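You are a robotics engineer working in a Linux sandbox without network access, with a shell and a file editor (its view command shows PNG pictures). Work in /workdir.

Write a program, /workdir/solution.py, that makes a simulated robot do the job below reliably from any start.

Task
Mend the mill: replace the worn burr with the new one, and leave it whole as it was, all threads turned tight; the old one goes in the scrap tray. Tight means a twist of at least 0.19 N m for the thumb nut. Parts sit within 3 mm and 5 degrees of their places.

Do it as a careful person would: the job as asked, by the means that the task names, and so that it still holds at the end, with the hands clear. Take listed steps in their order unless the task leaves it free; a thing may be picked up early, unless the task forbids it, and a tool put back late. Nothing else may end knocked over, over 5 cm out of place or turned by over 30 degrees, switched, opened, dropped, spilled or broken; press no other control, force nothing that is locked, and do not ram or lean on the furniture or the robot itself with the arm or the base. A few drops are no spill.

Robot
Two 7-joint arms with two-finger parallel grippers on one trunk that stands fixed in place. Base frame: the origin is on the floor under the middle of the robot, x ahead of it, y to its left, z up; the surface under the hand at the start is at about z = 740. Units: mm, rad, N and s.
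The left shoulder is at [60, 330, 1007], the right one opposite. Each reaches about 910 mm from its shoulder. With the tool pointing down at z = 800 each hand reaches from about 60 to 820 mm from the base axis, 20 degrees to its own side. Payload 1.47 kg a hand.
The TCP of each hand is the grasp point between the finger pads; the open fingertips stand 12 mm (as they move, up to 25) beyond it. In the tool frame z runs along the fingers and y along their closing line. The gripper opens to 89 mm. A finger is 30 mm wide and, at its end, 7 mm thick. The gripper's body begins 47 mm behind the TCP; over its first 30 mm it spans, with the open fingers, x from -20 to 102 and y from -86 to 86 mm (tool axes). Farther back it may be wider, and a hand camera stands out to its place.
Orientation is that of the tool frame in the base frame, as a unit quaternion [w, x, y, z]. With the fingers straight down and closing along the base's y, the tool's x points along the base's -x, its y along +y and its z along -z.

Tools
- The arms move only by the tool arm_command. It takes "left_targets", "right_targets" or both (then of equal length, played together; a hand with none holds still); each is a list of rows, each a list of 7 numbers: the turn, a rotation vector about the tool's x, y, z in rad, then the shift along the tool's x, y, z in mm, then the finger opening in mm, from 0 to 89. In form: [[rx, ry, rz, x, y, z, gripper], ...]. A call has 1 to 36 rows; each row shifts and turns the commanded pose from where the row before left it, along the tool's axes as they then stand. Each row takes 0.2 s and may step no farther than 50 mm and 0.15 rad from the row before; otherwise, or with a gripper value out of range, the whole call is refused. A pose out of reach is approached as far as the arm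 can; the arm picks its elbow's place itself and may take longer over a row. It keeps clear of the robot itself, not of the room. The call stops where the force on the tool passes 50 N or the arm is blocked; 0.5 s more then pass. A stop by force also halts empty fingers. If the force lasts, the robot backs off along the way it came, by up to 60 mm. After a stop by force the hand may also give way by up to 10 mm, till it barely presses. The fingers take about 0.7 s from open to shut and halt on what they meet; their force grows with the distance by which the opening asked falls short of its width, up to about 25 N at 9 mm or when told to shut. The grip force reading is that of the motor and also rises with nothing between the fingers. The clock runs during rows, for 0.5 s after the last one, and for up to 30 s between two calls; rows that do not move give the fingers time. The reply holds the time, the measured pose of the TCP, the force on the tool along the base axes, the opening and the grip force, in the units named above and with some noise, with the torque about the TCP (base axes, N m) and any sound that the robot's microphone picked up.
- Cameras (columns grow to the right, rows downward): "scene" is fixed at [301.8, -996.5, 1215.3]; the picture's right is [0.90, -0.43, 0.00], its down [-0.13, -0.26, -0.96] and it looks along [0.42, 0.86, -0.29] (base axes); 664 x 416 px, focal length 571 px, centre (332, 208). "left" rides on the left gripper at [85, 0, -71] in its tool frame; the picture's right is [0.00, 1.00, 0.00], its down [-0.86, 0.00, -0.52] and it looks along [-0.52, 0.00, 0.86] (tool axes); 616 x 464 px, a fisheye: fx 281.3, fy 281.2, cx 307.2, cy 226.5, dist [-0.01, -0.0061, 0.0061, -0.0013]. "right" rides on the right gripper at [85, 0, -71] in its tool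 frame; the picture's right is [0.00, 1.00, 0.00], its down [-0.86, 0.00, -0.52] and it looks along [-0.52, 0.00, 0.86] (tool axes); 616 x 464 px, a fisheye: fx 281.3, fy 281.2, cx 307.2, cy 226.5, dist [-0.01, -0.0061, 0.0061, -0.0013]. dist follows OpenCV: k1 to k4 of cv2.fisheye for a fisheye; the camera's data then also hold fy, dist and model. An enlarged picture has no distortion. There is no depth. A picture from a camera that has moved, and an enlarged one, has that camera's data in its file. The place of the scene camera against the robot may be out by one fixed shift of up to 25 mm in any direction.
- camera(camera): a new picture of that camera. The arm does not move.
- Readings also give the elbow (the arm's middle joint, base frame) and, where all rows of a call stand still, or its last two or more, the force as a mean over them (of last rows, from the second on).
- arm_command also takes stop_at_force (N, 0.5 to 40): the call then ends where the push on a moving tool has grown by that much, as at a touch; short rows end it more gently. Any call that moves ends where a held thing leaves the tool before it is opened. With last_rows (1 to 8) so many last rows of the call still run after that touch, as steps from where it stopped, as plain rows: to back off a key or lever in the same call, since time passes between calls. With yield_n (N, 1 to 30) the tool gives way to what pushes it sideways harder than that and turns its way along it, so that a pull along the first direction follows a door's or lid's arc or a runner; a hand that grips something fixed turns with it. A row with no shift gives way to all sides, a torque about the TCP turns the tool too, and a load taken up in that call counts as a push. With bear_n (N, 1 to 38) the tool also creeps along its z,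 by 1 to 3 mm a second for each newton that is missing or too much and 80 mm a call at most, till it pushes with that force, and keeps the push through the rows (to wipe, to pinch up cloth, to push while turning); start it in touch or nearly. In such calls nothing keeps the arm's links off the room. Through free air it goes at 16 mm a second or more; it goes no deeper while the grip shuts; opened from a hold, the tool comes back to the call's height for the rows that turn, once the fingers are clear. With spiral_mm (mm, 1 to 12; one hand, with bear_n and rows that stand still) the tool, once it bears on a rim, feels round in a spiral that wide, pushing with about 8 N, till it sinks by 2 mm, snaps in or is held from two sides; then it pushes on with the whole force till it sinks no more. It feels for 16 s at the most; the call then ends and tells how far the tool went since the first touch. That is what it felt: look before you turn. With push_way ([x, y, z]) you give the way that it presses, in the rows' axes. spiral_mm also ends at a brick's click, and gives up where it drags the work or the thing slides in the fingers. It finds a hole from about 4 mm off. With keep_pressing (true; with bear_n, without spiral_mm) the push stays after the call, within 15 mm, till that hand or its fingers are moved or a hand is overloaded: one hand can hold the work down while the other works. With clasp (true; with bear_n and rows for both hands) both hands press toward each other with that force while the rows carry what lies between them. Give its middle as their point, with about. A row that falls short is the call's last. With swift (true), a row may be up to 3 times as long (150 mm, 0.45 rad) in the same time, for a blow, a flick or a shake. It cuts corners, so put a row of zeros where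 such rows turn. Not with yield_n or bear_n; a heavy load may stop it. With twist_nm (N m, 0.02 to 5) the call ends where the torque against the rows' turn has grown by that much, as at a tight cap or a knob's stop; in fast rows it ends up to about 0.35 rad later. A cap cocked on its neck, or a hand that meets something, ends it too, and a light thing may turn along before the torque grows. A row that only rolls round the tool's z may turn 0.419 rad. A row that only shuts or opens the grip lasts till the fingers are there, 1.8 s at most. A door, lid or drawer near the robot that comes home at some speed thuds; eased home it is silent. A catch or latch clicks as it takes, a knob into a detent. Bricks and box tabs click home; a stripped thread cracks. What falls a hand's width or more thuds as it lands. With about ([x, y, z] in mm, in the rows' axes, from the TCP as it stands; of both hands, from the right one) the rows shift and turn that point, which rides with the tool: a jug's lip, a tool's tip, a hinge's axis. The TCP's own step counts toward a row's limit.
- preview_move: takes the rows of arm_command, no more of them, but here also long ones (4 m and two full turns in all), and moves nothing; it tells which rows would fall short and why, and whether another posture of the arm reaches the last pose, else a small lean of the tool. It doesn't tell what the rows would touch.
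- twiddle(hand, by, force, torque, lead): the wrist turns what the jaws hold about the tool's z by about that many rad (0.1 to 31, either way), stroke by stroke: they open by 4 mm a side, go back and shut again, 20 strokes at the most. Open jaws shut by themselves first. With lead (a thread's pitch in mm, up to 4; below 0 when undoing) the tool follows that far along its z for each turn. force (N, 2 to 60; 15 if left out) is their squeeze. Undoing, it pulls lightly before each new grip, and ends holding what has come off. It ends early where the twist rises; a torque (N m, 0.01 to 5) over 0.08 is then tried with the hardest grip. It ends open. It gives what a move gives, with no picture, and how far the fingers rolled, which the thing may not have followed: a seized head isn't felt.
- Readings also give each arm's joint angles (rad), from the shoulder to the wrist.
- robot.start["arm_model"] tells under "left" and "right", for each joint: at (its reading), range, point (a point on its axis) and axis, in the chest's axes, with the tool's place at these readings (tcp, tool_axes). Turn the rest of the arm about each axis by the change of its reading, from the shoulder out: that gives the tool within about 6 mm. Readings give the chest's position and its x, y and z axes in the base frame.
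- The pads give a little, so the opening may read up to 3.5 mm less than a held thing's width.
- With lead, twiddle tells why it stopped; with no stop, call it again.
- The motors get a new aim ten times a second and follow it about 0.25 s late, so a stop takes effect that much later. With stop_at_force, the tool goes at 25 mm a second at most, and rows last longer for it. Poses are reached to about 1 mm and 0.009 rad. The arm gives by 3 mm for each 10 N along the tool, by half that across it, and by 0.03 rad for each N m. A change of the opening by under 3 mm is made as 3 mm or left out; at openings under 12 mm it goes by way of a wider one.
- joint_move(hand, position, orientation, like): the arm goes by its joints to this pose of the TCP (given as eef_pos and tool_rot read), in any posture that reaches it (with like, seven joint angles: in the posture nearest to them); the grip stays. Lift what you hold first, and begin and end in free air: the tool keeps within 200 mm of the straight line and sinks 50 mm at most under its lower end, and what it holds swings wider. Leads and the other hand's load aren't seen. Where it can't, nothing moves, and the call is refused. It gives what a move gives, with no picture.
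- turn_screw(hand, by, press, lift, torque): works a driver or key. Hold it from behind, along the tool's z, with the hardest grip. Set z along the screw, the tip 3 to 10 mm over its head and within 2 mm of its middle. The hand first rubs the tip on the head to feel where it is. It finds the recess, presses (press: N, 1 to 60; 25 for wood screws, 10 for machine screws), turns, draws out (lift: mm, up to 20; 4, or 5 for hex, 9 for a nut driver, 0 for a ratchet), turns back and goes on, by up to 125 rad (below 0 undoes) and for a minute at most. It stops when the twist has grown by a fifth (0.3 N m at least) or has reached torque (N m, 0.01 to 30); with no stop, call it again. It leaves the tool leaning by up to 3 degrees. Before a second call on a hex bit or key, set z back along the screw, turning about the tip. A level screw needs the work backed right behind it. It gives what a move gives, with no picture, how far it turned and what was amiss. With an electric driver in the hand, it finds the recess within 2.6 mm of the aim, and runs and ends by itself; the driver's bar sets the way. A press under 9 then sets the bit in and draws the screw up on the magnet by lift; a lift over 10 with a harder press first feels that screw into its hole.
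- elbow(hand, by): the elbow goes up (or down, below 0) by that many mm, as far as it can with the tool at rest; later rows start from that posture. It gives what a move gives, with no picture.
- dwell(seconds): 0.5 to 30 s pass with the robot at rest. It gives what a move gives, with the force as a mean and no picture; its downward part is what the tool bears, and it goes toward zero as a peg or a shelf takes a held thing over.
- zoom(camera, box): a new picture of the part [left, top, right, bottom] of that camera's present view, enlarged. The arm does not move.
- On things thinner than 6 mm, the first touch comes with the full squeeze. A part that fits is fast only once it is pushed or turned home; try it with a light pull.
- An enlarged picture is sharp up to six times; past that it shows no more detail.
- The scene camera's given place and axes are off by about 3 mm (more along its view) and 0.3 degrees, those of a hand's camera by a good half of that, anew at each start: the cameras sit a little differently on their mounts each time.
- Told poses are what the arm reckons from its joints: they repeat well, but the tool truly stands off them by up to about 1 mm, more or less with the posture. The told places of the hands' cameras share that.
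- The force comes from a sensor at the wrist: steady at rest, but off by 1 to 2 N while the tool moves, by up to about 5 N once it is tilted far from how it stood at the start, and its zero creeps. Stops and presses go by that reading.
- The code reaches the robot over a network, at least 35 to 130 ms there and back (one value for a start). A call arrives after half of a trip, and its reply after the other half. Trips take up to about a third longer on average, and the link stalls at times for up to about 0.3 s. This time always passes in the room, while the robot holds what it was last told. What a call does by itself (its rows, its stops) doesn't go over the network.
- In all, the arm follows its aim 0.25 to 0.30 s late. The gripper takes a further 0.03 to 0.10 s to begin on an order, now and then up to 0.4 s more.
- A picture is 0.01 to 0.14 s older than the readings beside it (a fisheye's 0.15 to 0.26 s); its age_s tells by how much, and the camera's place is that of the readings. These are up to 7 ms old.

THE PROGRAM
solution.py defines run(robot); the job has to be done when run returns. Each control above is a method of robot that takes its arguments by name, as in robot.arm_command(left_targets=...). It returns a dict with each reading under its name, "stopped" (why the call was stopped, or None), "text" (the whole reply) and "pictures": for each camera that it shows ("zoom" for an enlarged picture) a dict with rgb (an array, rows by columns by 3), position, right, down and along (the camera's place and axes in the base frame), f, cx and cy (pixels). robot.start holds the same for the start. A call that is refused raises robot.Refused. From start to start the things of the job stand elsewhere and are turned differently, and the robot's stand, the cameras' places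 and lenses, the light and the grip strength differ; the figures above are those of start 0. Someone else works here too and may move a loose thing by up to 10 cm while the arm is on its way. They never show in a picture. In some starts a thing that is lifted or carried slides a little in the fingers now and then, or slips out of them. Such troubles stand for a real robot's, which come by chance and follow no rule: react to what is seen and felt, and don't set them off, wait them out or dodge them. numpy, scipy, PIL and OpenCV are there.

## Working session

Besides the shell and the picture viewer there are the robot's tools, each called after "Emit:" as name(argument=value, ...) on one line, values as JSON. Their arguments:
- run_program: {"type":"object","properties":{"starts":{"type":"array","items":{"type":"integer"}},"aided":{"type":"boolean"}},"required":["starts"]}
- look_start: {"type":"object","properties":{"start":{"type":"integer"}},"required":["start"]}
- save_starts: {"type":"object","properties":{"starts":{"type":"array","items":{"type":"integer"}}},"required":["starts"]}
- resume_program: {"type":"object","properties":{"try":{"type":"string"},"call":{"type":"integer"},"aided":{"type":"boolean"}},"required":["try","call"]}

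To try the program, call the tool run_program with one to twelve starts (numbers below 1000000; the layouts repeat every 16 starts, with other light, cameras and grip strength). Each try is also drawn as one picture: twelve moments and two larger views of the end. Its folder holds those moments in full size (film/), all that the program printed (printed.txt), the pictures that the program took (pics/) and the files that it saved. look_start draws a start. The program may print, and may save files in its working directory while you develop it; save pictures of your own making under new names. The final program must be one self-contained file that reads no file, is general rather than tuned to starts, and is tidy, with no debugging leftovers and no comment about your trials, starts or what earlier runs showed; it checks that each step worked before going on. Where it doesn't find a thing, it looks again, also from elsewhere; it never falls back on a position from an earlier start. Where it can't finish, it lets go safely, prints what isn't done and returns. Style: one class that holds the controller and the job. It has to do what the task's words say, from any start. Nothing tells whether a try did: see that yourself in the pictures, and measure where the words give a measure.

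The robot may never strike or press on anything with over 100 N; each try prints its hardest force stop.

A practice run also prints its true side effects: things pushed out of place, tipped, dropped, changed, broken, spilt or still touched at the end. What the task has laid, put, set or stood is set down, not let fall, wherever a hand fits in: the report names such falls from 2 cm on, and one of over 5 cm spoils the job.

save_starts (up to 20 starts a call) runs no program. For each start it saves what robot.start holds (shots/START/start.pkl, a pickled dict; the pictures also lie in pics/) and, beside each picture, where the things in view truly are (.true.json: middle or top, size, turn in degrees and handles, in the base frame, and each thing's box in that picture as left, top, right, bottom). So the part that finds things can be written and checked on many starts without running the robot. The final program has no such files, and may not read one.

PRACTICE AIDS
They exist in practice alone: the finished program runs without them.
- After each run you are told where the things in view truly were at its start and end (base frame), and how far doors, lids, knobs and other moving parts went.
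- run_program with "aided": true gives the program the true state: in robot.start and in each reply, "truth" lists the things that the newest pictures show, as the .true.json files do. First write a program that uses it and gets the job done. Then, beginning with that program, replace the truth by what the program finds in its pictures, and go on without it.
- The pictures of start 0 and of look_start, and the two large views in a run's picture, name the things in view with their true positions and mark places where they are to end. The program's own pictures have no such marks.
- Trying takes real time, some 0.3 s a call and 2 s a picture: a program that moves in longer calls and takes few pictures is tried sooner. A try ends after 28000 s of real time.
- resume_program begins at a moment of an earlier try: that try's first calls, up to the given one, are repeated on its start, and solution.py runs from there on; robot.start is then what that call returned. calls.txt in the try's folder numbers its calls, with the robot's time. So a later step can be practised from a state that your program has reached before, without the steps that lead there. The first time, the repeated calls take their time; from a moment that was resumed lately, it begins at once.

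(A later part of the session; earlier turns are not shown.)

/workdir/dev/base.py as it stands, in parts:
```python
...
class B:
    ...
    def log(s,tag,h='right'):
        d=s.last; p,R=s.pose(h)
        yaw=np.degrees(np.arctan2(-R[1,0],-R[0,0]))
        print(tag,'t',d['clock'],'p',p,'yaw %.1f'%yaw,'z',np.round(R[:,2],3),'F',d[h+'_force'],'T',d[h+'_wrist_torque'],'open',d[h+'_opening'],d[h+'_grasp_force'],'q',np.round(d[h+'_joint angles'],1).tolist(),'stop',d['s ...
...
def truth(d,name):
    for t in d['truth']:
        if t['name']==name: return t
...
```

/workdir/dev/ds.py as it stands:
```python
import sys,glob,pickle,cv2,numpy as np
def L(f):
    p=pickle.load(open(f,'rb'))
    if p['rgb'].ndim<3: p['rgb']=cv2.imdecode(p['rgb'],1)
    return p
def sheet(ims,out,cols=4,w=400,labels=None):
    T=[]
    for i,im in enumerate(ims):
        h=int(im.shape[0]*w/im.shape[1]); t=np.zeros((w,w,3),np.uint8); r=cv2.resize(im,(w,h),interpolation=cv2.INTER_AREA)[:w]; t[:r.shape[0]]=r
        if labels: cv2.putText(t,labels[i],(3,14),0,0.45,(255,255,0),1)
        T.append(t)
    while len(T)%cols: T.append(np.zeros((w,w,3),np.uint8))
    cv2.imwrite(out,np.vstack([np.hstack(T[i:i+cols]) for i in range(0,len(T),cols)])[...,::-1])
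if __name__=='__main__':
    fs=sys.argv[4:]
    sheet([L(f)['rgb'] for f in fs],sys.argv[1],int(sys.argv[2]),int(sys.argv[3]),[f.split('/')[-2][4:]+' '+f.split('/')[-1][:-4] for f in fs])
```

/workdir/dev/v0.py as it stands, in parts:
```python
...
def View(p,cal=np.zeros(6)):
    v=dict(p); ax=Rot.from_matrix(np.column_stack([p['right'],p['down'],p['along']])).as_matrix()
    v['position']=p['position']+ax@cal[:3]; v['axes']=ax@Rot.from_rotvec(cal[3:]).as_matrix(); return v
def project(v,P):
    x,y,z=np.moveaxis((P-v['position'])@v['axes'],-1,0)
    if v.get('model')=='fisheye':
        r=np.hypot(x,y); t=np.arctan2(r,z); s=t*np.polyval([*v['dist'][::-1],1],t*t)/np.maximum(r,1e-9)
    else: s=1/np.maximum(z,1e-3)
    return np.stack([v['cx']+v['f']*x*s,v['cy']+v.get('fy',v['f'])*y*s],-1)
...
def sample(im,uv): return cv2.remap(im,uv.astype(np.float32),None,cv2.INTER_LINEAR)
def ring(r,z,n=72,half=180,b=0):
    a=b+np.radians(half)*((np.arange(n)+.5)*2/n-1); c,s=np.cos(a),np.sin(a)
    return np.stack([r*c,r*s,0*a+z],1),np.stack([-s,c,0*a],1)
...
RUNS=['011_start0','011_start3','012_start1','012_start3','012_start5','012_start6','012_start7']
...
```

View /workdir/pics/s1.png

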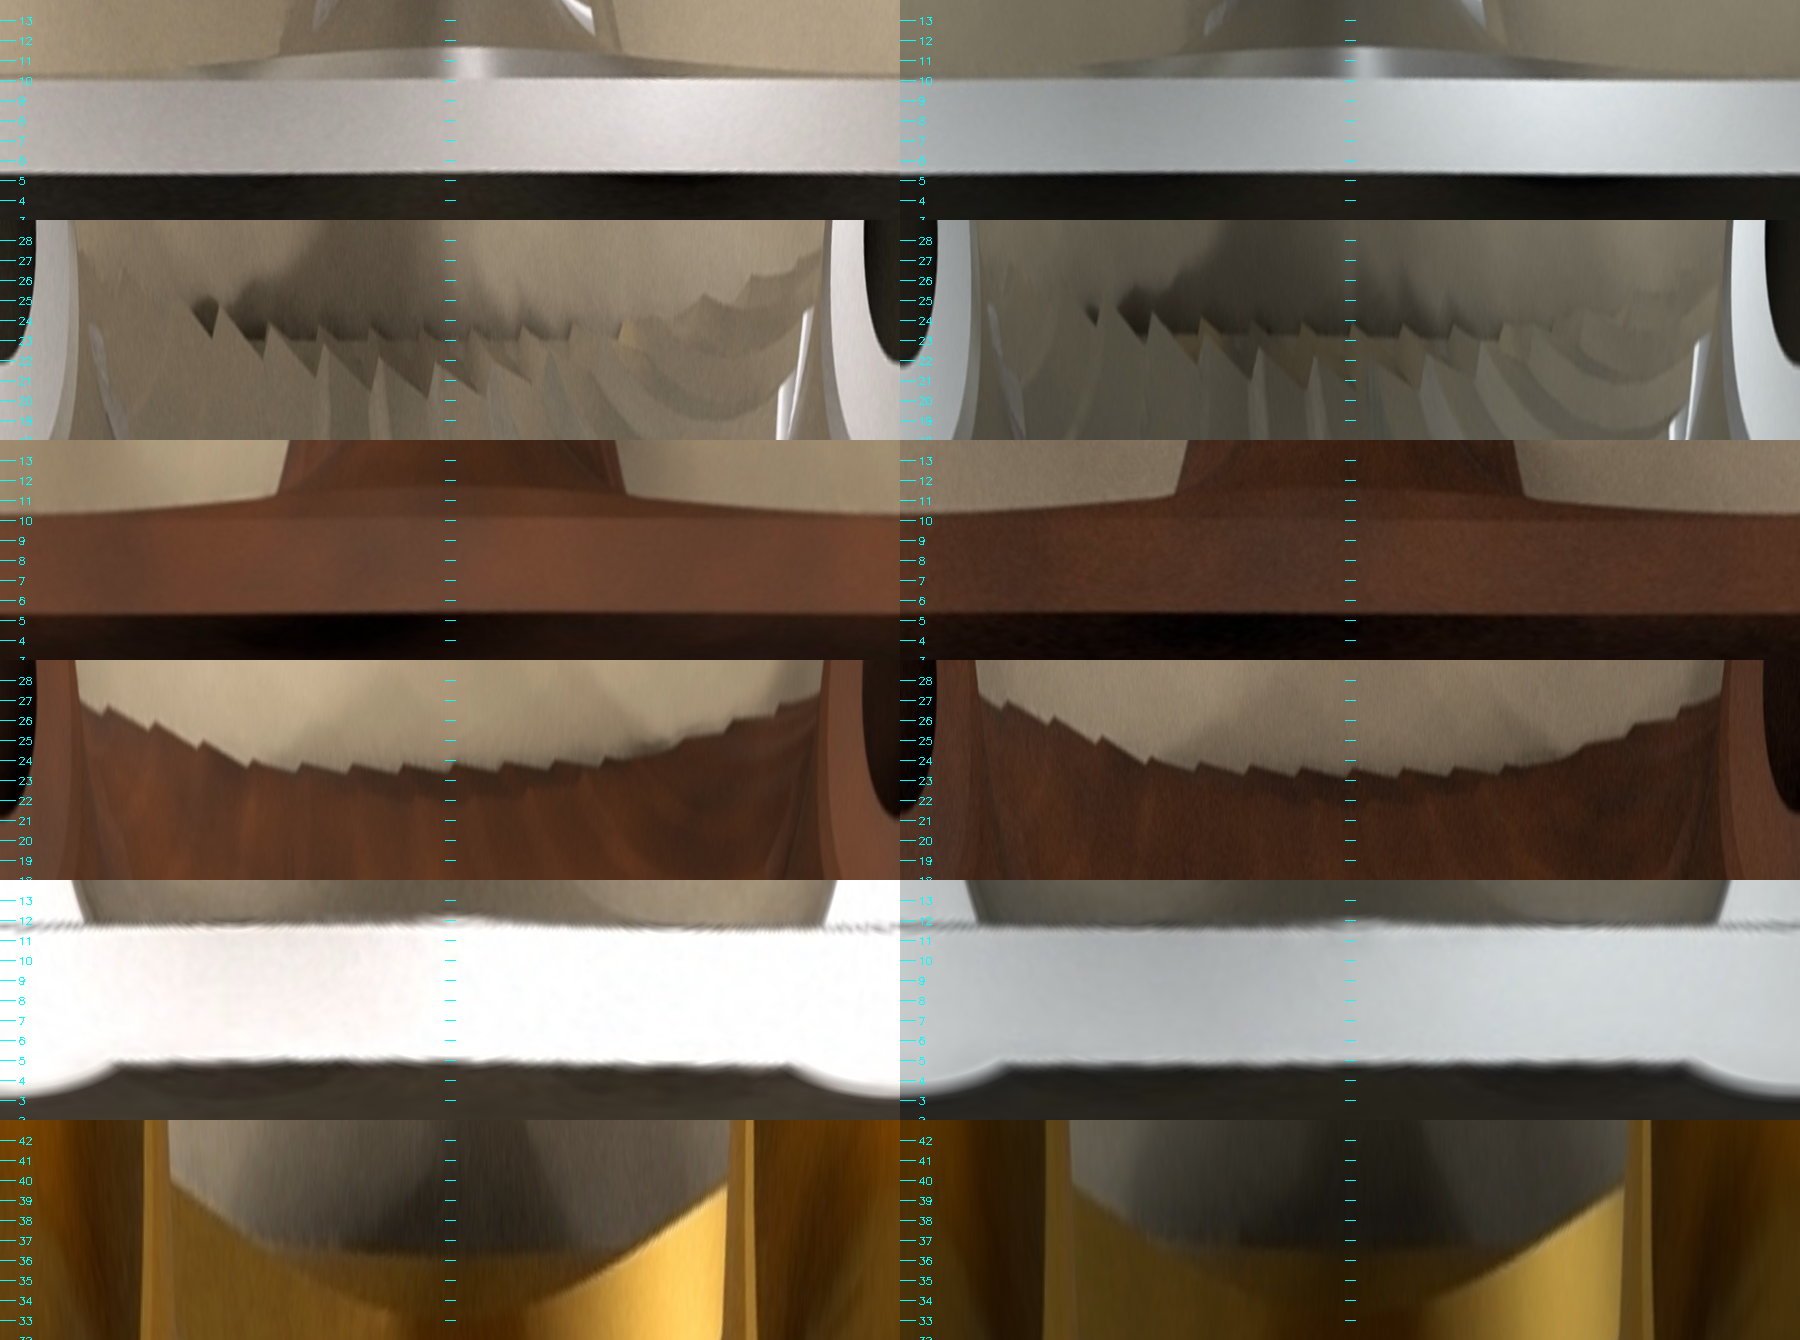

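```bash
cd /workdir
cat > dev/m5.py <<'E'
from v0 import *
def uvl(px): l=np.log(px.astype(float)+6); return np.stack([l[...,0]-l[...,1],l[...,1]-l[...,2],l.mean(-1)],-1)
for r in RUNS:
    ref={}
    for h,t in(('right','over'),('left','overL')):
        p=L(glob.glob(f'runs/{r}/*_{t}.pkl')[0]); G=np.array([[[x,y,740] for x in range(350,750,10)] for y in range(-400,450,10)],float)
        uv=project(View(p),G); ok=(uv>0).all(-1)&(uv<[615,300]).all(-1); ref[h]=np.median(uvl(sample(p['rgb'],uv)[ok]),0)
    print(r,ref)
    for tag,name,rr,z in [('thumb_high','thumb nut',8,17),('thumb_low','thumb nut',8,17),('thumb_fit','thumb nut',8,17),('hop_low','brass hopper',35,52),('over','brass hopper',35,52),('worn_high','worn burr',8,46),('worn_in','worn burr',8,46),('worn_on','worn burr',18,12),('new_high','new burr',8,46),('new_high','new burr',18,12),('new_fit','new burr',8,46),('new_on','new burr',18,12),('mill_high','mill crank',8,14),('tray','scrap tray',45,4),('worn_on','mill',35,76)]:
        f=glob.glob(f'runs/{r}/*_{tag}.pkl')
        if not f: continue
        p=L(f[0]); t=p['truth'][name if name!='mill' else 'worn burr']; M=np.array(t['centre'])*[1,1,0]+[0,0,t['foot_top_z'][0] if name!='mill' else 740]
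        if name=='mill crank': M[1]+=43
        c=uvl(sample(p['rgb'],project(View(p),ring(rr,z)[0]+M)[None]))[0]-ref[p['hand']]
        print('   %-10s %-12s'%(tag,name),np.percentile(c,20,0),np.median(c,0),np.percentile(c,80,0))
E
python dev/m5.py | sort -s -k1,2 | cut -c1-130; python - <<'E'
import pickle,numpy as np
s=pickle.load(open('/workdir/shots/0/start.pkl','rb'))
print(s['arm_model']['right'])
for i in range(16):
    s=pickle.load(open(f'/workdir/shots/{i}/start.pkl','rb')); print(i,s['left_eef_pos'],s['right_eef_pos'],s['right_tool_rot'],s['chest position'],np.round(s['right_joint angles'],1))
E
```

```text
   hop_low    brass hopper [ 0.2   0.69 -1.4 ] [ 0.25  0.8  -0.93] [ 0.31  0.91 -0.65]
   hop_low    brass hopper [ 0.2   0.65 -1.48] [ 0.24  0.8  -1.05] [ 0.29  0.93 -0.84]
   hop_low    brass hopper [ 0.2   0.64 -1.47] [ 0.24  0.8  -0.97] [ 0.31  0.93 -0.65]
   hop_low    brass hopper [ 0.2   0.63 -1.41] [ 0.25  0.81 -0.99] [ 0.31  0.91 -0.75]
   mill_high  mill crank   [-0.06 -0.12 -0.02] [-0.05 -0.12  0.5 ] [-0.03 -0.1   0.5 ]
   mill_high  mill crank   [-0.1  -0.17  0.37] [-0.1  -0.17  0.37] [-0.1  -0.17  0.37]
   mill_high  mill crank   [-0.09 -0.18  0.39] [-0.08 -0.17  0.43] [-0.07 -0.17  0.47]
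   mill_high  mill crank   [-0.08 -0.16  0.54] [-0.08 -0.16  0.57] [-0.07 -0.16  0.61]
   new_fit    new burr     [-0.05 -0.09 -2.1 ] [-0.03 -0.08 -0.46] [-0.02 -0.03 -0.32]
   new_fit    new burr     [-0.07 -0.15 -0.5 ] [-0.06 -0.14  0.02] [-0.04 -0.1   0.18]
   new_fit    new burr     [-0.08 -0.15 -0.65] [-0.06 -0.14 -0.12] [-0.03 -0.09  0.01]
   new_fit    new burr     [-0.07 -0.15 -0.51] [-0.06 -0.14  0.09] [-0.04 -0.09  0.24]
   new_high   new burr     [-0.05 -0.12 -0.65] [-0.03 -0.1  -0.13] [-0.   -0.03 -0.08]
   new_high   new burr     [-0.02 -0.01 -0.22] [-0.    0.01 -0.16] [-0.    0.02 -0.13]
   new_high   new burr     [-0.08 -0.17  0.12] [-0.08 -0.16  0.29] [-0.06 -0.12  0.34]
   new_high   new burr     [-0.04 -0.07 -0.39] [ 0.    0.   -0.35] [ 0.01  0.02 -0.21]
   new_high   new burr     [-0.1  -0.2   0.33] [-0.09 -0.18  0.47] [-0.08 -0.17  0.5 ]
   new_high   new burr     [-0.03 -0.04 -0.4 ] [-0.01 -0.01 -0.28] [ 0.    0.01 -0.11]
   new_high   new burr     [-0.08 -0.16  0.53] [-0.08 -0.16  0.59] [-0.07 -0.14  0.66]
   new_high   new burr     [-0.03 -0.06 -0.32] [-0.01 -0.01 -0.24] [ 0.01  0.01 -0.12]
   new_on     new burr     [-0.17 -0.1  -1.2 ] [-0.12 -0.07 -0.89] [-0.06 -0.03 -0.31]
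   new_on     new burr     [-0.15 -0.08 -1.33] [-0.08 -0.04 -0.95] [-0.05  0.01 -0.44]
   new_on     new burr     [-0.14 -0.09 -1.21] [-0.09 -0.05 -1.01] [-0.06  0.   -0.37]
   new_on     new burr     [-0.16 -0.11 -1.15] [-0.11 -0.06 -0.94] [-0.07 -0.01 -0.41]
   over       brass hopper [ 0.19  0.56 -1.72] [ 0.33  1.05 -1.34] [ 0.43  1.3  -0.95]
   over       brass hopper [ 0.22  0.64 -1.64] [ 0.28  0.89 -1.24] [ 0.38  1.13 -0.87]
   over       brass hopper [ 0.26  0.85 -1.8 ] [ 0.33  0.98 -1.47] [ 0.42  1.18 -1.13]
   over       brass hopper [ 0.27  0.88 -1.8 ] [ 0.35  1.03 -1.44] [ 0.41  1.24 -1.03]
   over       brass hopper [ 0.26  0.82 -1.81] [ 0.32  1.   -1.44] [ 0.4   1.18 -1.09]
   over       brass hopper [ 0.27  0.84 -1.78] [ 0.34  1.08 -1.53] [ 0.41  1.23 -1.16]
   over       brass hopper [ 0.26  0.78 -1.75] [ 0.35  1.   -1.42] [ 0.4   1.14 -1.12]
   thumb_fit  thumb nut    [ 0.21  0.8  -1.5 ] [ 0.24  0.85 -1.  ] [ 0.26  0.96 -0.9 ]
   thumb_fit  thumb nut    [ 0.18  0.71 -0.65] [ 0.2   0.72 -0.58] [ 0.21  0.76 -0.42]
   thumb_fit  thumb nut    [ 0.19  0.71 -1.15] [ 0.2   0.75 -0.64] [ 0.23  0.86 -0.52]
   thumb_fit  thumb nut    [ 0.19  0.7  -0.81] [ 0.2   0.75 -0.5 ] [ 0.22  0.81 -0.37]
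   thumb_high thumb nut    [ 0.2  0.7 -0.6] [ 0.22  0.77 -0.56] [ 0.24  0.81 -0.51]
   thumb_high thumb nut    [ 0.02  0.6  -0.11] [ 0.09  0.68 -0.04] [0.15 0.74 0.03]
   thumb_high thumb nut    [ 0.16  0.71 -0.18] [ 0.16  0.73 -0.12] [ 0.17  0.75 -0.05]
   thumb_high thumb nut    [0.15 0.71 0.05] [0.16 0.73 0.13] [0.17 0.75 0.21]
   thumb_low  thumb nut    [ 0.24  0.83 -1.05] [ 0.26  0.9  -1.01] [ 0.28  0.98 -0.92]
   thumb_low  thumb nut    [ 0.05  0.61 -0.21] [ 0.15  0.71 -0.11] [ 0.17  0.74 -0.  ]
   thumb_low  thumb nut    [ 0.15  0.7  -0.2 ] [ 0.16  0.72 -0.08] [0.17 0.73 0.02]
   thumb_low  thumb nut    [ 0.16  0.71 -0.07] [0.16 0.73 0.04] [0.17 0.74 0.15]
   tray       scrap tray   [ 0.38 -0.05 -0.99] [ 0.76 -0.03 -0.77] [ 0.85  0.18 -0.71]
   tray       scrap tray   [ 0.4 -0.1 -1.1] [ 0.59 -0.08 -0.7 ] [ 0.63  0.24 -0.65]
   tray       scrap tray   [ 0.4  -0.1  -1.17] [ 0.52 -0.08 -0.7 ] [ 0.59  0.24 -0.54]
   tray       scrap tray   [ 0.42 -0.09 -0.93] [ 0.61 -0.06 -0.66] [ 0.67  0.23 -0.56]
   tray       scrap tray   [ 0.44 -0.11 -1.17] [ 0.6  -0.08 -0.78] [ 0.68  0.22 -0.66]
   worn_high  worn burr    [ 0.29  0.11 -0.72] [ 0.31  0.13 -0.69] [ 0.34  0.16 -0.65]
   worn_high  worn burr    [ 0.29  0.1  -0.71] [ 0.31  0.12 -0.69] [ 0.33  0.14 -0.66]
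   worn_high  worn burr    [ 0.29  0.1  -0.8 ] [ 0.31  0.12 -0.76] [ 0.33  0.14 -0.74]
   worn_high  worn burr    [ 0.26  0.09 -0.83] [ 0.3   0.13 -0.73] [ 0.34  0.18 -0.7 ]
   worn_high  worn burr    [ 0.29  0.1  -0.85] [ 0.32  0.12 -0.82] [ 0.34  0.15 -0.78]
   worn_in    worn burr    [ 0.2  -0.05 -2.85] [ 0.32  0.05 -2.4 ] [ 0.38  0.17 -1.81]
   worn_in    worn burr    [ 0.28  0.02 -2.56] [ 0.36  0.11 -2.25] [ 0.41  0.27 -2.13]
   worn_in    worn burr    [ 0.22  0.   -1.95] [ 0.24  0.03 -1.33] [ 0.3   0.11 -1.25]
   worn_in    worn burr    [ 0.21 -0.01 -2.52] [ 0.26  0.05 -1.41] [ 0.35  0.11 -1.32]
   worn_in    worn burr    [ 0.01 -0.01 -2.54] [ 0.21  0.01 -1.46] [0.32 0.08 0.02]
   worn_in    worn burr    [ 0.05  0.03 -1.54] [ 0.28  0.1  -1.32] [ 0.33  0.18 -0.76]
   worn_in    worn burr    [ 0.21 -0.02 -2.27] [ 0.26  0.   -1.38] [ 0.29  0.07 -1.29]
   worn_on    mill         [-0.24 -0.   -0.79] [-0.22  0.01 -0.71] [-0.17  0.02 -0.62]
   worn_on    mill         [-0.23 -0.01 -0.7 ] [-0.23 -0.   -0.64] [-0.22  0.01 -0.58]
   worn_on    mill         [-0.18 -0.08 -0.84] [-0.16 -0.06 -0.6 ] [-0.14 -0.02 -0.38]
   worn_on    mill         [-0.19 -0.09 -0.85] [-0.17 -0.07 -0.62] [-0.15 -0.03 -0.43]
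   worn_on    mill         [-0.18 -0.07 -0.78] [-0.16 -0.05 -0.53] [-0.14 -0.02 -0.32]
   worn_on    mill         [-0.18 -0.07 -0.88] [-0.16 -0.05 -0.67] [-0.13 -0.02 -0.43]
   worn_on    mill         [-0.18 -0.09 -0.77] [-0.16 -0.07 -0.53] [-0.14 -0.03 -0.33]
   worn_on    worn burr    [ 0.28  0.09 -1.21] [ 0.31  0.14 -1.12] [ 0.34  0.17 -1.04]
   worn_on    worn burr    [ 0.27  0.1  -1.11] [ 0.32  0.13 -0.99] [ 0.34  0.18 -0.9 ]
   worn_on    worn burr    [ 0.28  0.1  -1.54] [ 0.34  0.17 -1.28] [ 0.37  0.24 -1.01]
   worn_on    worn burr    [ 0.27  0.08 -1.46] [ 0.33  0.17 -1.31] [ 0.38  0.24 -1.08]
   worn_on    worn burr    [ 0.27  0.1  -1.57] [ 0.33  0.16 -1.25] [ 0.37  0.22 -0.98]
   worn_on    worn burr    [ 0.3   0.13 -1.73] [ 0.34  0.18 -1.5 ] [ 0.38  0.25 -1.17]
   worn_on    worn burr    [ 0.29  0.09 -1.53] [ 0.35  0.16 -1.23] [ 0.39  0.25 -0.98]
011_start0 {'right': array([0.05, 0.12, 5.06]), 'left': array([0.06, 0.14, 5.1 ])}
011_start3 {'right': array([0.1 , 0.2 , 5.06]), 'left': array([0.05, 0.18, 5.04])}
012_start1 {'right': array([0.1 , 0.17, 5.19]), 'left': array([0.11, 0.19, 5.16])}
012_start3 {'right': array([0.1 , 0.21, 5.06]), 'left': array([0.05, 0.17, 5.04])}
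012_start5 {'right': array([0.09, 0.16, 5.12]), 'left': array([0.11, 0.13, 5.16])}
012_start6 {'right': array([0.07, 0.17, 5.18]), 'left': array([0.09, 0.16, 5.03])}
012_start7 {'right': array([0.06, 0.15, 4.76]), 'left': array([0.12, 0.19, 5.  ])}
{'at': [0.98995, -0.5681, -0.36303, 2.13506, -0.19146, 1.54357, -2.45515], 'range': [[-3.05433, 3.05433], [-2.02458, 2.05949], [-3.05433, 3.05433], [-0.05236, 3.15905], [-3.05433, 3.05433], [-1.65806, 3.10669], [-3.05433, 3.05433]], 'point': [[60.0, -330.0, 0.0], [60.0, -330.0, 0.0], [-26.5, -461.8, 247.0], [11.8, -437.5, 273.4], [287.8, -231.0, 340.6], [287.8, -231.0, 340.6], [346.7, -182.7, 243.7]], 'axis': [[0.0, 0.0, 1.0], [-0.836, 0.5487, 0.0], [-0.2952, -0.4499, 0.8429], [-0.6174, 0.7631, 0.191], [0.774, 0.6326, -0.0257], [-0.6328, 0.7743, 0.0008], [0.0007, 0.0016, -1.0]], 'slides': [False, False, False, False, False, False, False], 'tcp': [346.8, -182.5, 93.9], 'tool_axes': [[-1.0, 0.0012, -0.0007], [0.0012, 1.0, 0.0016], [0.0007, 0.0016, -1.0]]}
0 [373.0, 117.7, 1127.0] [346.7, -182.5, 1100.9] [0.0, 0.001, 1.0, 0.001] [0.0, 0.1, 1007.1] [ 1.  -0.6 -0.4  2.1 -0.2  1.5 -2.5]
1 [371.5, 123.9, 1111.7] [341.3, -192.6, 1148.4] [0.0, 0.001, 1.0, 0.0] [0.0, 0.0, 1007.2] [ 1.1 -0.6 -0.4  2.  -0.2  1.7 -2.4]
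2 [336.2, 199.7, 1123.2] [370.7, -126.7, 1109.7] [0.0, 0.0, 1.0, 0.0] [-0.1, 0.0, 1006.9] [ 1.  -0.4 -0.3  2.  -0.1  1.5 -2.4]
3 [413.6, 207.5, 1159.4] [406.8, -220.5, 1089.9] [0.0, 0.0, 1.0, 0.0] [-0.0, -0.1, 1007.0] [ 1.5 -0.7 -0.8  2.  -0.5  1.6 -2.4]
4 [340.8, 192.6, 1119.2] [365.1, -140.9, 1141.9] [0.0, 0.0, 1.0, 0.0] [-0.0, 0.2, 1006.9] [ 1.1 -0.4 -0.4  1.9 -0.2  1.6 -2.4]
5 [370.9, 125.6, 1177.6] [328.9, -211.3, 1177.0] [0.001, -0.002, 1.0, 0.0] [0.0, -0.1, 1007.0] [ 1.2 -0.6 -0.4  1.9 -0.3  1.8 -2.4]
6 [374.3, 115.0, 1186.5] [360.1, -153.8, 1146.3] [0.0, 0.0, 1.0, 0.0] [-0.0, -0.2, 1007.1] [ 1.  -0.4 -0.3  1.9 -0.1  1.6 -2.5]
7 [378.8, 99.1, 1140.1] [414.3, -206.2, 1092.3] [0.0, 0.0, 1.0, 0.0] [0.2, 0.1, 1007.1] [ 1.5 -0.6 -0.8  2.  -0.4  1.6 -2.4]
8 [323.2, 220.8, 1197.4] [371.5, -124.1, 1105.0] [0.0, 0.0, 1.0, 0.0] [-0.0, 0.0, 1007.0] [ 1.  -0.4 -0.3  2.  -0.1  1.5 -2.4]
9 [376.9, 109.0, 1116.0] [349.1, -177.1, 1180.6] [0.0, 0.0, 1.0, 0.0] [0.0, 0.0, 1006.8] [ 1.2 -0.5 -0.5  1.8 -0.2  1.8 -2.4]
10 [413.5, 207.9, 1091.4] [365.9, -139.3, 1102.5] [0.0, 0.0, 1.0, 0.0] [0.2, 0.1, 1007.1] [ 1.  -0.4 -0.4  2.  -0.1  1.5 -2.4]
11 [361.8, 150.1, 1135.7] [440.3, -226.6, 1127.0] [0.0, -0.001, 1.0, -0.001] [-0.1, -0.1, 1006.9] [ 1.7 -0.7 -1.   1.8 -0.5  1.7 -2.4]
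12 [384.4, 75.2, 1118.7] [350.6, -174.2, 1186.9] [0.0, 0.0, 1.0, 0.0] [0.1, -0.1, 1007.0] [ 1.2 -0.5 -0.5  1.8 -0.2  1.8 -2.4]
13 [366.1, 139.1, 1129.6] [350.9, -174.3, 1149.3] [0.001, 0.0, 1.0, 0.003] [0.1, 0.0, 1007.1] [ 1.2 -0.5 -0.5  1.9 -0.2  1.7 -2.4]
14 [324.4, 219.1, 1131.8] [382.3, -87.5, 1196.1] [0.001, 0.0, 1.0, 0.001] [-0.1, 0.0, 1007.0] [ 0.7 -0.2 -0.   1.6 -0.   1.8 -2.5]
15 [343.9, 188.1, 1175.1] [361.4, -148.8, 1193.2] [0.0, -0.001, 1.0, 0.0] [-0.1, 0.1, 1006.9] [ 1.2 -0.4 -0.5  1.7 -0.2  1.8 -2.4]
```

```bash
cd /workdir; python - <<'E'
import sys; sys.path.insert(0,'dev')
from ds import *
ims=[pickle.load(open(f'shots/{i}/start.pkl','rb'))['pictures']['right']['rgb'] for i in range(16)]
T=[cv2.resize(i,(480,362),interpolation=cv2.INTER_AREA) for i in ims]
cv2.imwrite('pics/s1.png',np.vstack([np.hstack(T[i:i+4]) for i in range(0,16,4)])[...,::-1])
E
```

```text
(no output)
```

View /workdir/pics/s1.png

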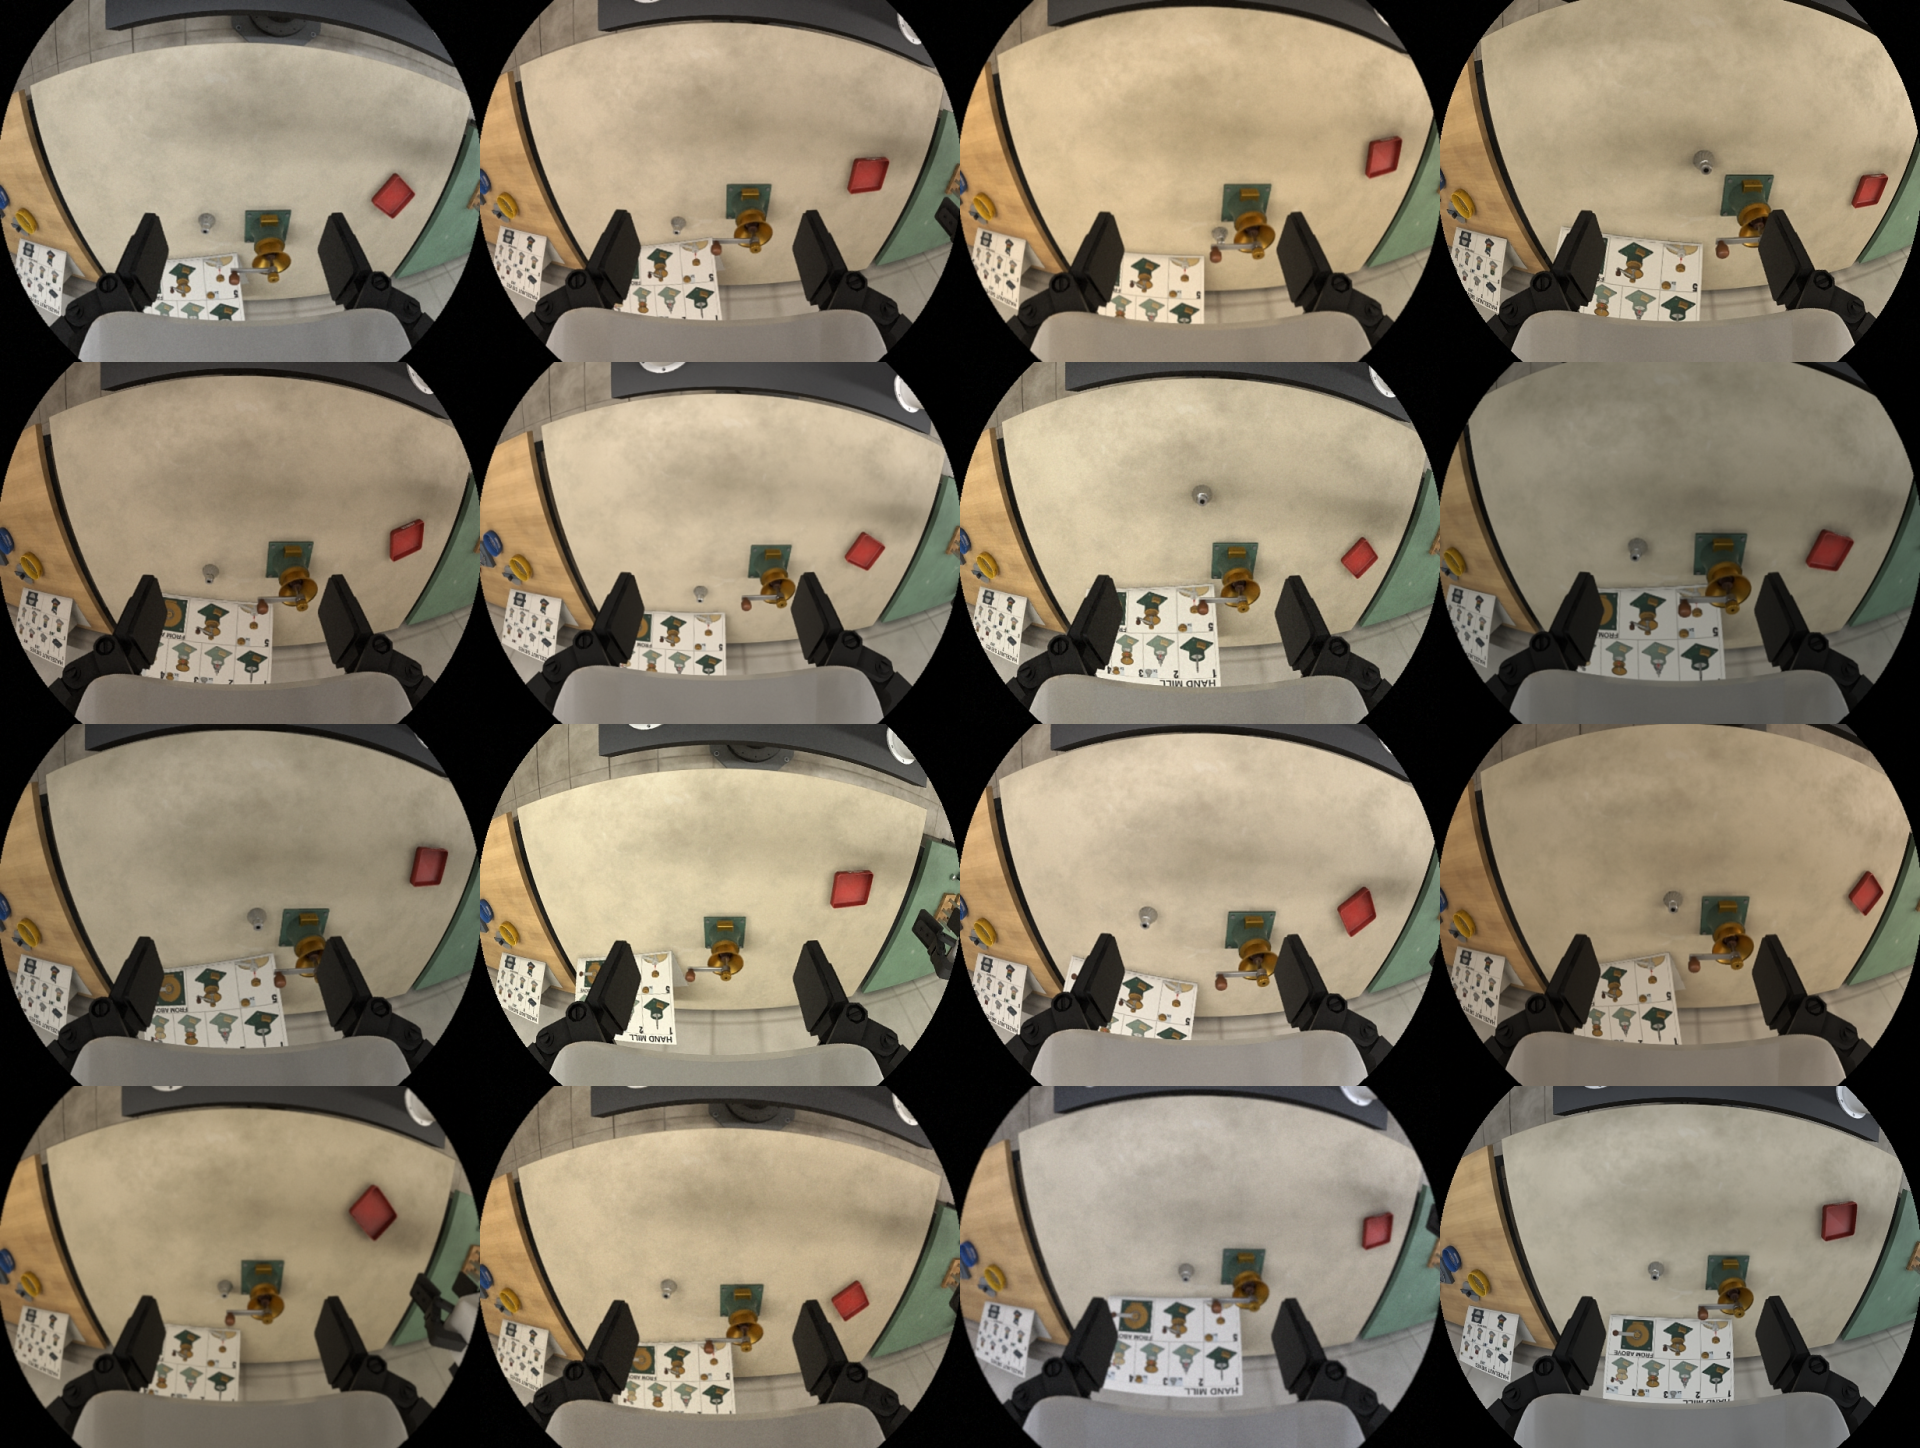

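```bash
cd /workdir; for r in 011_start0 011_start3 012_start1 012_start3 012_start5 012_start7; do echo $r; grep -A1 "^fit\|spiral\|^grab worn\|^grab mill" runs/$r/printed.txt | grep -v "^--" | cut -c1-175; done
```

```text
011_start0
grab mill crank t 108.2 p [ 680.3 -110.7  909.2] yaw -90.0 z [ 0.004  0.001 -1.   ] F [2.1, 0.3, 0.2] T [-0.01, -0.03, 0.0] open 23.9 24.2 q [0.6, 0.8, -0.5, 1.2, 0.4, 1.3, -1
SLID 115.2 mill crank [-43.3  -0.3   9.1] [-42.5  -0.7   7.1] tilt 0 yaw -90.0 [480.0, -29.0, 759.0] open 23.9 24.9 tcp [480.7  13.5 766.3] stopped in row 6 (right hand): the 
grab worn burr t 149.5 p [ 680.3 -109.6  864.5] yaw -0.1 z [ 0.002 -0.    -1.   ] F [0.5, 0.5, 0.3] T [-0.07, -0.03, 0.03] open 22.1 24.6 q [0.4, 0.8, -0.2, 1.3, 0.1, 1.1, -2.
parked worn burr t 159.9 p [430.  100.4 799.5] yaw -0.1 z [ 0.002 -0.    -1.   ] F [0.1, 0.1, 0.1] T [-0.03, 0.02, 0.01] open 49.7 0.0 q [0.9, 0.5, -0.0, 1.8, 0.0, 0.8, -2.3] 
grab worn burr t 175.0 p [429.7  99.6 799.8] yaw -0.1 z [ 0.  0. -1.] F [-1.3, 0.2, -0.2] T [0.04, -0.07, 0.01] open 22.1 24.7 q [0.9, 0.2, -0.3, 2.4, 0.1, 0.6, -2.7] stop Non
parked worn burr t 184.0 p [583.1 267.6 804. ] yaw -0.1 z [ 0.  0. -1.] F [-0.2, -0.2, -0.3] T [0.04, -0.03, 0.01] open 49.7 0.2 q [0.2, 0.4, -0.1, 2.0, 0.1, 0.7, -3.1] stop N
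fit new burr t 209.8 p [ 680.3 -110.6  864.6] yaw -0.1 z [ 0.  0. -1.] F [0.4, 0.6, -1.9] T [-0.03, 0.04, 0.01] open 22.1 25.2 q [0.3, 0.8, 0.1, 1.3, -0.0, 1.1, -2.8] stop sto
     new burr [680.0, -110.0, 828.0] -21.0 0 [805.0, 851.0]
fit brass hopper t 235.6 p [ 688.4 -151.5  870.1] yaw -169.7 z [-0.113  0.608 -0.785] F [0.3, 0.0, -2.3] T [-0.09, 0.02, 0.03] open 7.3 24.8 q [0.2, 0.8, -0.2, 1.3, 0.8, 1.3, 
     brass hopper [680.0, -109.0, 839.0] -88.0 0 [809.0, 869.0]
grab mill crank t 248.4 p [479.4  14.1 766.4] yaw -90.2 z [-0.003  0.    -1.   ] F [0.0, 0.0, 0.4] T [0.01, 0.04, -0.01] open 23.9 24.9 q [0.8, 0.5, -0.1, 1.9, 0.1, 0.7, -0.9]
fit mill crank t 256.8 p [ 680.6 -110.2  909.4] yaw -89.9 z [ 0.004  0.001 -1.   ] F [0.4, -1.0, 3.4] T [-0.02, 0.07, 0.0] open 23.9 24.4 q [0.5, 0.7, -0.2, 1.2, 0.1, 1.2, -1.
     mill crank [681.0, -153.0, 902.0] -89.0 0 [883.0, 921.0]
fit thumb nut t 276.6 p [ 680.5 -110.1  930.6] yaw 0.1 z [-0.002 -0.002 -1.   ] F [0.7, 0.2, 0.5] T [-0.05, 0.05, 0.0] open 23.9 25.1 q [0.4, 0.7, -0.0, 1.1, 0.0, 1.3, -2.8] s
     thumb nut [680.0, -110.0, 911.0] 157.0 0 [903.0, 920.0]
011_start3
grab mill crank t 105.1 p [630.  -60.3 909.5] yaw -90.2 z [ 0.  0. -1.] F [-0.6, -0.3, 0.2] T [0.03, 0.01, -0.01] open 24.0 22.6 q [2.8, -1.1, -1.8, 1.3, -1.1, 1.5, -0.6] stop
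SLID 113.7 mill crank [-43.7   0.1  10.5] [-43.2   0.5   7.2] tilt 0 yaw -90.0 [611.0, -310.0, 759.0] open 24.0 22.9 tcp [ 610.6 -266.8  766.1] stopped in row 6 (right hand): 
grab worn burr t 151.0 p [630.1 -59.9 865.2] yaw -0.1 z [ 0.002  0.002 -1.   ] F [-0.3, -0.2, 0.4] T [0.02, 0.0, 0.0] open 22.1 22.6 q [2.8, -1.3, -1.6, 1.4, -1.3, 1.6, -2.1] 
SHORT [ 64.   -68.4    0.47]
012_start1
grab mill crank t 107.2 p [ 630.1 -109.8  909.5] yaw -90.3 z [ 0.  0. -1.] F [0.4, -0.3, 0.4] T [0.05, 0.05, 0.01] open 24.0 24.7 q [0.3, 0.5, 0.1, 1.5, -0.0, 1.1, -1.2] stop 
SLID 114.3 mill crank [-44.2   0.2  10.5] [-43.1   0.    7. ] tilt 0 yaw -90.0 [431.0, -30.0, 759.0] open 24.0 24.2 tcp [431.1  13.1 766. ] stopped in row 6 (right hand): the 
grab worn burr t 147.2 p [ 630.  -109.5  864.6] yaw -89.8 z [-0.003 -0.    -1.   ] F [-0.4, -0.6, 0.5] T [0.09, -0.05, 0.01] open 20.8 24.6 q [0.2, 0.6, 0.2, 1.5, -0.1, 1.0, -
parked worn burr t 157.3 p [550.4  59.9 800.4] yaw -89.8 z [-0.003 -0.    -1.   ] F [0.0, -0.6, 0.0] T [0.08, -0.01, 0.02] open 49.6 0.0 q [0.5, 0.7, 0.2, 1.5, -0.2, 0.9, -0.8
grab worn burr t 172.8 p [549.6  59.9 799.5] yaw 90.0 z [ 0.001  0.001 -1.   ] F [0.3, -0.2, 0.4] T [0.03, 0.01, 0.01] open 20.8 24.7 q [0.3, 0.5, 0.2, 1.9, -0.1, 0.8, -1.0] s
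parked worn burr t 181.8 p [536.6 254.4 803.6] yaw 90.0 z [ 0.001  0.001 -1.   ] F [-0.1, -0.4, 0.4] T [0.06, -0.03, 0.01] open 49.6 0.0 q [0.1, 0.3, 0.1, 2.2, -0.1, 0.7, -1.4
fit new burr t 206.7 p [ 630.3 -110.2  865.2] yaw -89.9 z [-0.003 -0.    -1.   ] F [-0.1, -0.4, -1.9] T [0.04, -0.02, 0.02] open 20.8 24.7 q [0.3, 0.6, 0.1, 1.5, -0.1, 1.0, -1
     new burr [630.0, -110.0, 828.0] 55.0 0 [805.0, 851.0]
fit brass hopper t 231.3 p [ 637.7 -155.7  869.6] yaw -170.0 z [-0.102  0.61  -0.786] F [-0.2, 0.1, -1.8] T [-0.01, -0.12, -0.02] open 7.2 24.2 q [0.1, 0.6, 0.0, 1.6, 0.7, 1.1
     brass hopper [630.0, -112.0, 839.0] -90.0 0 [809.0, 869.0]
grab mill crank t 244.3 p [430.5  13.3 766.6] yaw -90.2 z [ 0.001 -0.004 -1.   ] F [-0.2, -0.6, 0.4] T [0.09, -0.02, 0.01] open 24.0 24.7 q [0.6, 0.4, 0.1, 2.1, -0.1, 0.6, -0.
fit mill crank t 253.6 p [ 630.3 -109.5  909.2] yaw -89.8 z [-0.003  0.003 -1.   ] F [-0.5, -0.3, 0.4] T [0.08, -0.02, 0.0] open 24.0 25.4 q [0.3, 0.5, 0.0, 1.5, -0.0, 1.1, -1
     mill crank [631.0, -153.0, 902.0] -89.0 1 [882.0, 921.0]
fit thumb nut t 273.0 p [ 629.9 -111.1  929.8] yaw -89.8 z [-0.003  0.003 -1.   ] F [0.0, -0.5, 0.7] T [0.05, -0.02, 0.01] open 24.0 25.1 q [0.3, 0.5, 0.1, 1.5, -0.0, 1.2, -1.
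     thumb nut [630.0, -110.0, 911.0] -22.0 0 [903.0, 920.0]
012_start3
grab mill crank t 104.3 p [630.  -60.4 909.3] yaw -89.9 z [ 0.  0. -1.] F [-0.8, -0.1, 0.1] T [0.0, 0.03, 0.0] open 24.0 22.8 q [0.4, 0.6, 0.1, 1.4, -0.0, 1.2, -1.1] stop None
SLID 111.2 mill crank [-43.6  -0.1  10.3] [-42.4  -0.3   7. ] tilt 0 yaw -90.0 [610.0, -309.0, 759.0] open 24.0 23.2 tcp [ 610.3 -266.6  766. ] stopped in row 6 (right hand): 
grab worn burr t 146.9 p [630.1 -59.6 865.3] yaw -90.1 z [-0.    -0.003 -1.   ] F [-0.5, -0.1, 0.1] T [-0.03, -0.05, -0.01] open 20.9 22.6 q [0.2, 0.7, 0.3, 1.4, -0.2, 1.1, -1
parked worn burr t 157.1 p [429.4 150.1 800.1] yaw -90.0 z [-0.003  0.    -1.   ] F [-0.1, 0.1, 0.2] T [-0.02, -0.03, -0.01] open 49.7 0.0 q [0.6, 0.7, 0.4, 1.6, -0.3, 0.9, -0
grab worn burr t 170.8 p [429.6 149.9 800.1] yaw 90.0 z [-0.006  0.    -1.   ] F [-0.6, 0.2, 0.2] T [0.03, -0.09, 0.0] open 20.9 23.6 q [0.3, 0.1, 0.2, 2.5, -0.0, 0.6, -1.1] s
parked worn burr t 180.1 p [622.2 381.1 804.6] yaw 90.0 z [-0.001  0.001 -1.   ] F [-0.4, 0.0, 0.1] T [0.0, -0.06, 0.0] open 49.7 0.2 q [-0.1, 0.5, -0.0, 1.8, 0.0, 0.8, -1.7] 
fit new burr t 203.0 p [629.9 -60.1 864.6] yaw -90.0 z [-0.003  0.    -1.   ] F [0.0, -0.1, -1.7] T [0.01, -0.01, 0.0] open 20.9 22.7 q [0.3, 0.7, 0.2, 1.4, -0.2, 1.1, -1.0] s
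     new burr [630.0, -60.0, 828.0] 54.0 0 [805.0, 851.0]
fit brass hopper t 227.1 p [ 637.7 -103.6  869.6] yaw -170.1 z [-0.106  0.609 -0.786] F [-0.1, -0.7, -0.8] T [0.01, -0.09, -0.05] open 7.2 23.1 q [0.2, 0.6, -0.0, 1.6, 0.8, 1.
     brass hopper [630.0, -60.0, 839.0] -90.0 0 [809.0, 869.0]
grab mill crank t 240.7 p [ 610.1 -266.   765.6] yaw -90.2 z [-0.001  0.001 -1.   ] F [0.2, -0.4, 0.5] T [0.07, 0.03, -0.01] open 24.0 22.4 q [0.2, 0.6, -0.1, 1.9, 0.1, 0.7, -
fit mill crank t 249.7 p [630.3 -59.9 908.4] yaw -89.8 z [ 0.001 -0.004 -1.   ] F [0.5, 0.1, 0.6] T [0.03, 0.07, -0.01] open 24.0 22.6 q [0.4, 0.6, 0.0, 1.4, -0.0, 1.2, -1.1] 
     mill crank [631.0, -103.0, 902.0] -89.0 0 [883.0, 921.0]
fit thumb nut t 266.8 p [630.  -59.9 929.1] yaw -89.8 z [-0.004  0.001 -1.   ] F [-0.1, -0.1, 0.7] T [0.0, -0.01, 0.0] open 24.0 22.9 q [0.4, 0.6, 0.0, 1.3, -0.0, 1.2, -1.1] s
     thumb nut [630.0, -60.0, 911.0] -22.0 0 [903.0, 920.0]
012_start5
grab mill crank t 108.5 p [629.5 -60.6 909.2] yaw -90.1 z [ 0.001 -0.001 -1.   ] F [-1.3, -0.1, 0.2] T [0.0, -0.01, -0.02] open 24.0 21.2 q [0.3, 0.6, 0.1, 1.4, -0.1, 1.2, -1.
SLID 111.9 mill crank [-43.4   0.5  10.3] [-43.4   0.9  13. ] tilt 8 yaw -90.0 [431.0, 19.0, 932.0] open 24.0 20.7 tcp [430.2  62.4 944.9] None
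grab worn burr t 147.1 p [629.8 -60.3 864.9] yaw -90.1 z [-0.003 -0.006 -1.   ] F [-0.4, 0.0, 0.6] T [0.0, -0.05, -0.02] open 20.8 21.3 q [0.3, 0.7, 0.2, 1.4, -0.2, 1.1, -1.0]
parked worn burr t 158.7 p [550.1 110.7 798.9] yaw -90.0 z [ 0.003 -0.006 -1.   ] F [-0.5, -0.1, -0.1] T [0.01, -0.08, -0.01] open 49.7 0.1 q [0.6, 0.9, 0.3, 1.3, -0.2, 1.0, -
grab worn burr t 174.5 p [552.1 111.3 799.8] yaw 90.2 z [ 0.001  0.004 -1.   ] F [0.0, 0.3, -0.5] T [-0.08, -0.04, 0.0] open 20.8 20.9 q [0.3, 0.5, 0.1, 2.0, -0.1, 0.7, -1.1] 
parked worn burr t 184.9 p [596.3 276.9 803.7] yaw 90.2 z [-0.     0.003 -1.   ] F [-0.5, 0.3, -0.5] T [-0.05, -0.07, 0.0] open 49.7 0.1 q [0.0, 0.4, 0.1, 2.0, -0.0, 0.7, -1.4
012_start7
grab mill crank t 107.7 p [ 629.8 -110.4  909.8] yaw -90.1 z [ 0.004 -0.001 -1.   ] F [2.5, 0.2, -0.2] T [0.02, -0.05, 0.0] open 24.1 28.0 q [0.3, 0.5, 0.1, 1.5, -0.1, 1.1, -1
SLID 112.7 mill crank [-43.6   0.2   9.9] [-44.   -0.3  12.9] tilt 7 yaw -90.0 [430.0, -31.0, 765.0] open 24.1 28.2 tcp [430.4  13.  777.8] None
grab worn burr t 147.6 p [ 629.9 -109.9  864.1] yaw -90.2 z [ 0.001 -0.004 -1.   ] F [-0.4, -0.4, -0.1] T [0.01, -0.02, 0.02] open 20.9 28.0 q [0.2, 0.6, 0.3, 1.6, -0.2, 1.0, 
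parked worn burr t 157.6 p [469.5  99.6 799.8] yaw -89.8 z [ 0.  0. -1.] F [-0.1, 0.0, -0.1] T [-0.02, -0.01, 0.01] open 49.7 0.0 q [0.5, 0.6, 0.4, 1.7, -0.3, 0.9, -0.6] stop 
grab worn burr t 172.3 p [468.4  99.9 799.6] yaw 90.1 z [-0.003 -0.    -1.   ] F [0.8, 0.2, 0.5] T [0.02, 0.12, -0.01] open 20.9 28.0 q [0.3, 0.3, 0.2, 2.2, -0.1, 0.6, -1.0] s
parked worn burr t 180.9 p [619.6 211.1 803.5] yaw 90.0 z [ 0.    -0.003 -1.   ] F [-0.2, 0.0, 0.6] T [0.01, -0.04, 0.01] open 49.7 0.0 q [0.1, 0.5, 0.1, 1.8, -0.1, 0.8, -1.3]
fit new burr t 202.5 p [ 630.6 -110.1  864.6] yaw -89.8 z [ 0.    -0.003 -1.   ] F [-0.4, -0.1, -2.3] T [0.0, -0.03, 0.01] open 21.6 27.6 q [0.2, 0.6, 0.2, 1.5, -0.1, 1.0, -1.
     new burr [630.0, -110.0, 828.0] -12.0 0 [805.0, 851.0]
fit brass hopper t 224.5 p [ 638.4 -155.9  872.7] yaw -169.9 z [-0.11   0.605 -0.788] F [-1.4, 0.0, -1.2] T [-0.12, -0.22, -0.18] open 7.2 28.3 q [0.1, 0.6, 0.0, 1.6, 0.7, 1.2
     brass hopper [630.0, -111.0, 840.0] -86.0 1 [809.0, 871.0]
grab mill crank t 236.8 p [430.8  12.8 766.6] yaw -90.0 z [ 0.     0.003 -1.   ] F [-0.5, -0.3, 0.3] T [-0.03, -0.04, -0.02] open 24.1 27.6 q [0.6, 0.4, 0.1, 2.1, -0.1, 0.6, -
fit mill crank t 245.3 p [ 630.1 -110.1  909.3] yaw -90.0 z [ 0.     0.003 -1.   ] F [-0.2, -0.1, 0.3] T [0.03, -0.03, 0.01] open 24.1 27.6 q [0.3, 0.5, 0.1, 1.5, -0.0, 1.1, -
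     mill crank [630.0, -153.0, 902.0] -90.0 0 [883.0, 921.0]
fit thumb nut t 264.3 p [ 630.  -110.8  930.1] yaw -90.0 z [-0.001 -0.001 -1.   ] F [-0.3, 0.1, 0.1] T [0.01, -0.02, 0.01] open 24.1 27.5 q [0.3, 0.5, 0.1, 1.5, -0.1, 1.2, -1.
     thumb nut [630.0, -110.0, 911.0] -23.0 0 [903.0, 920.0]
```

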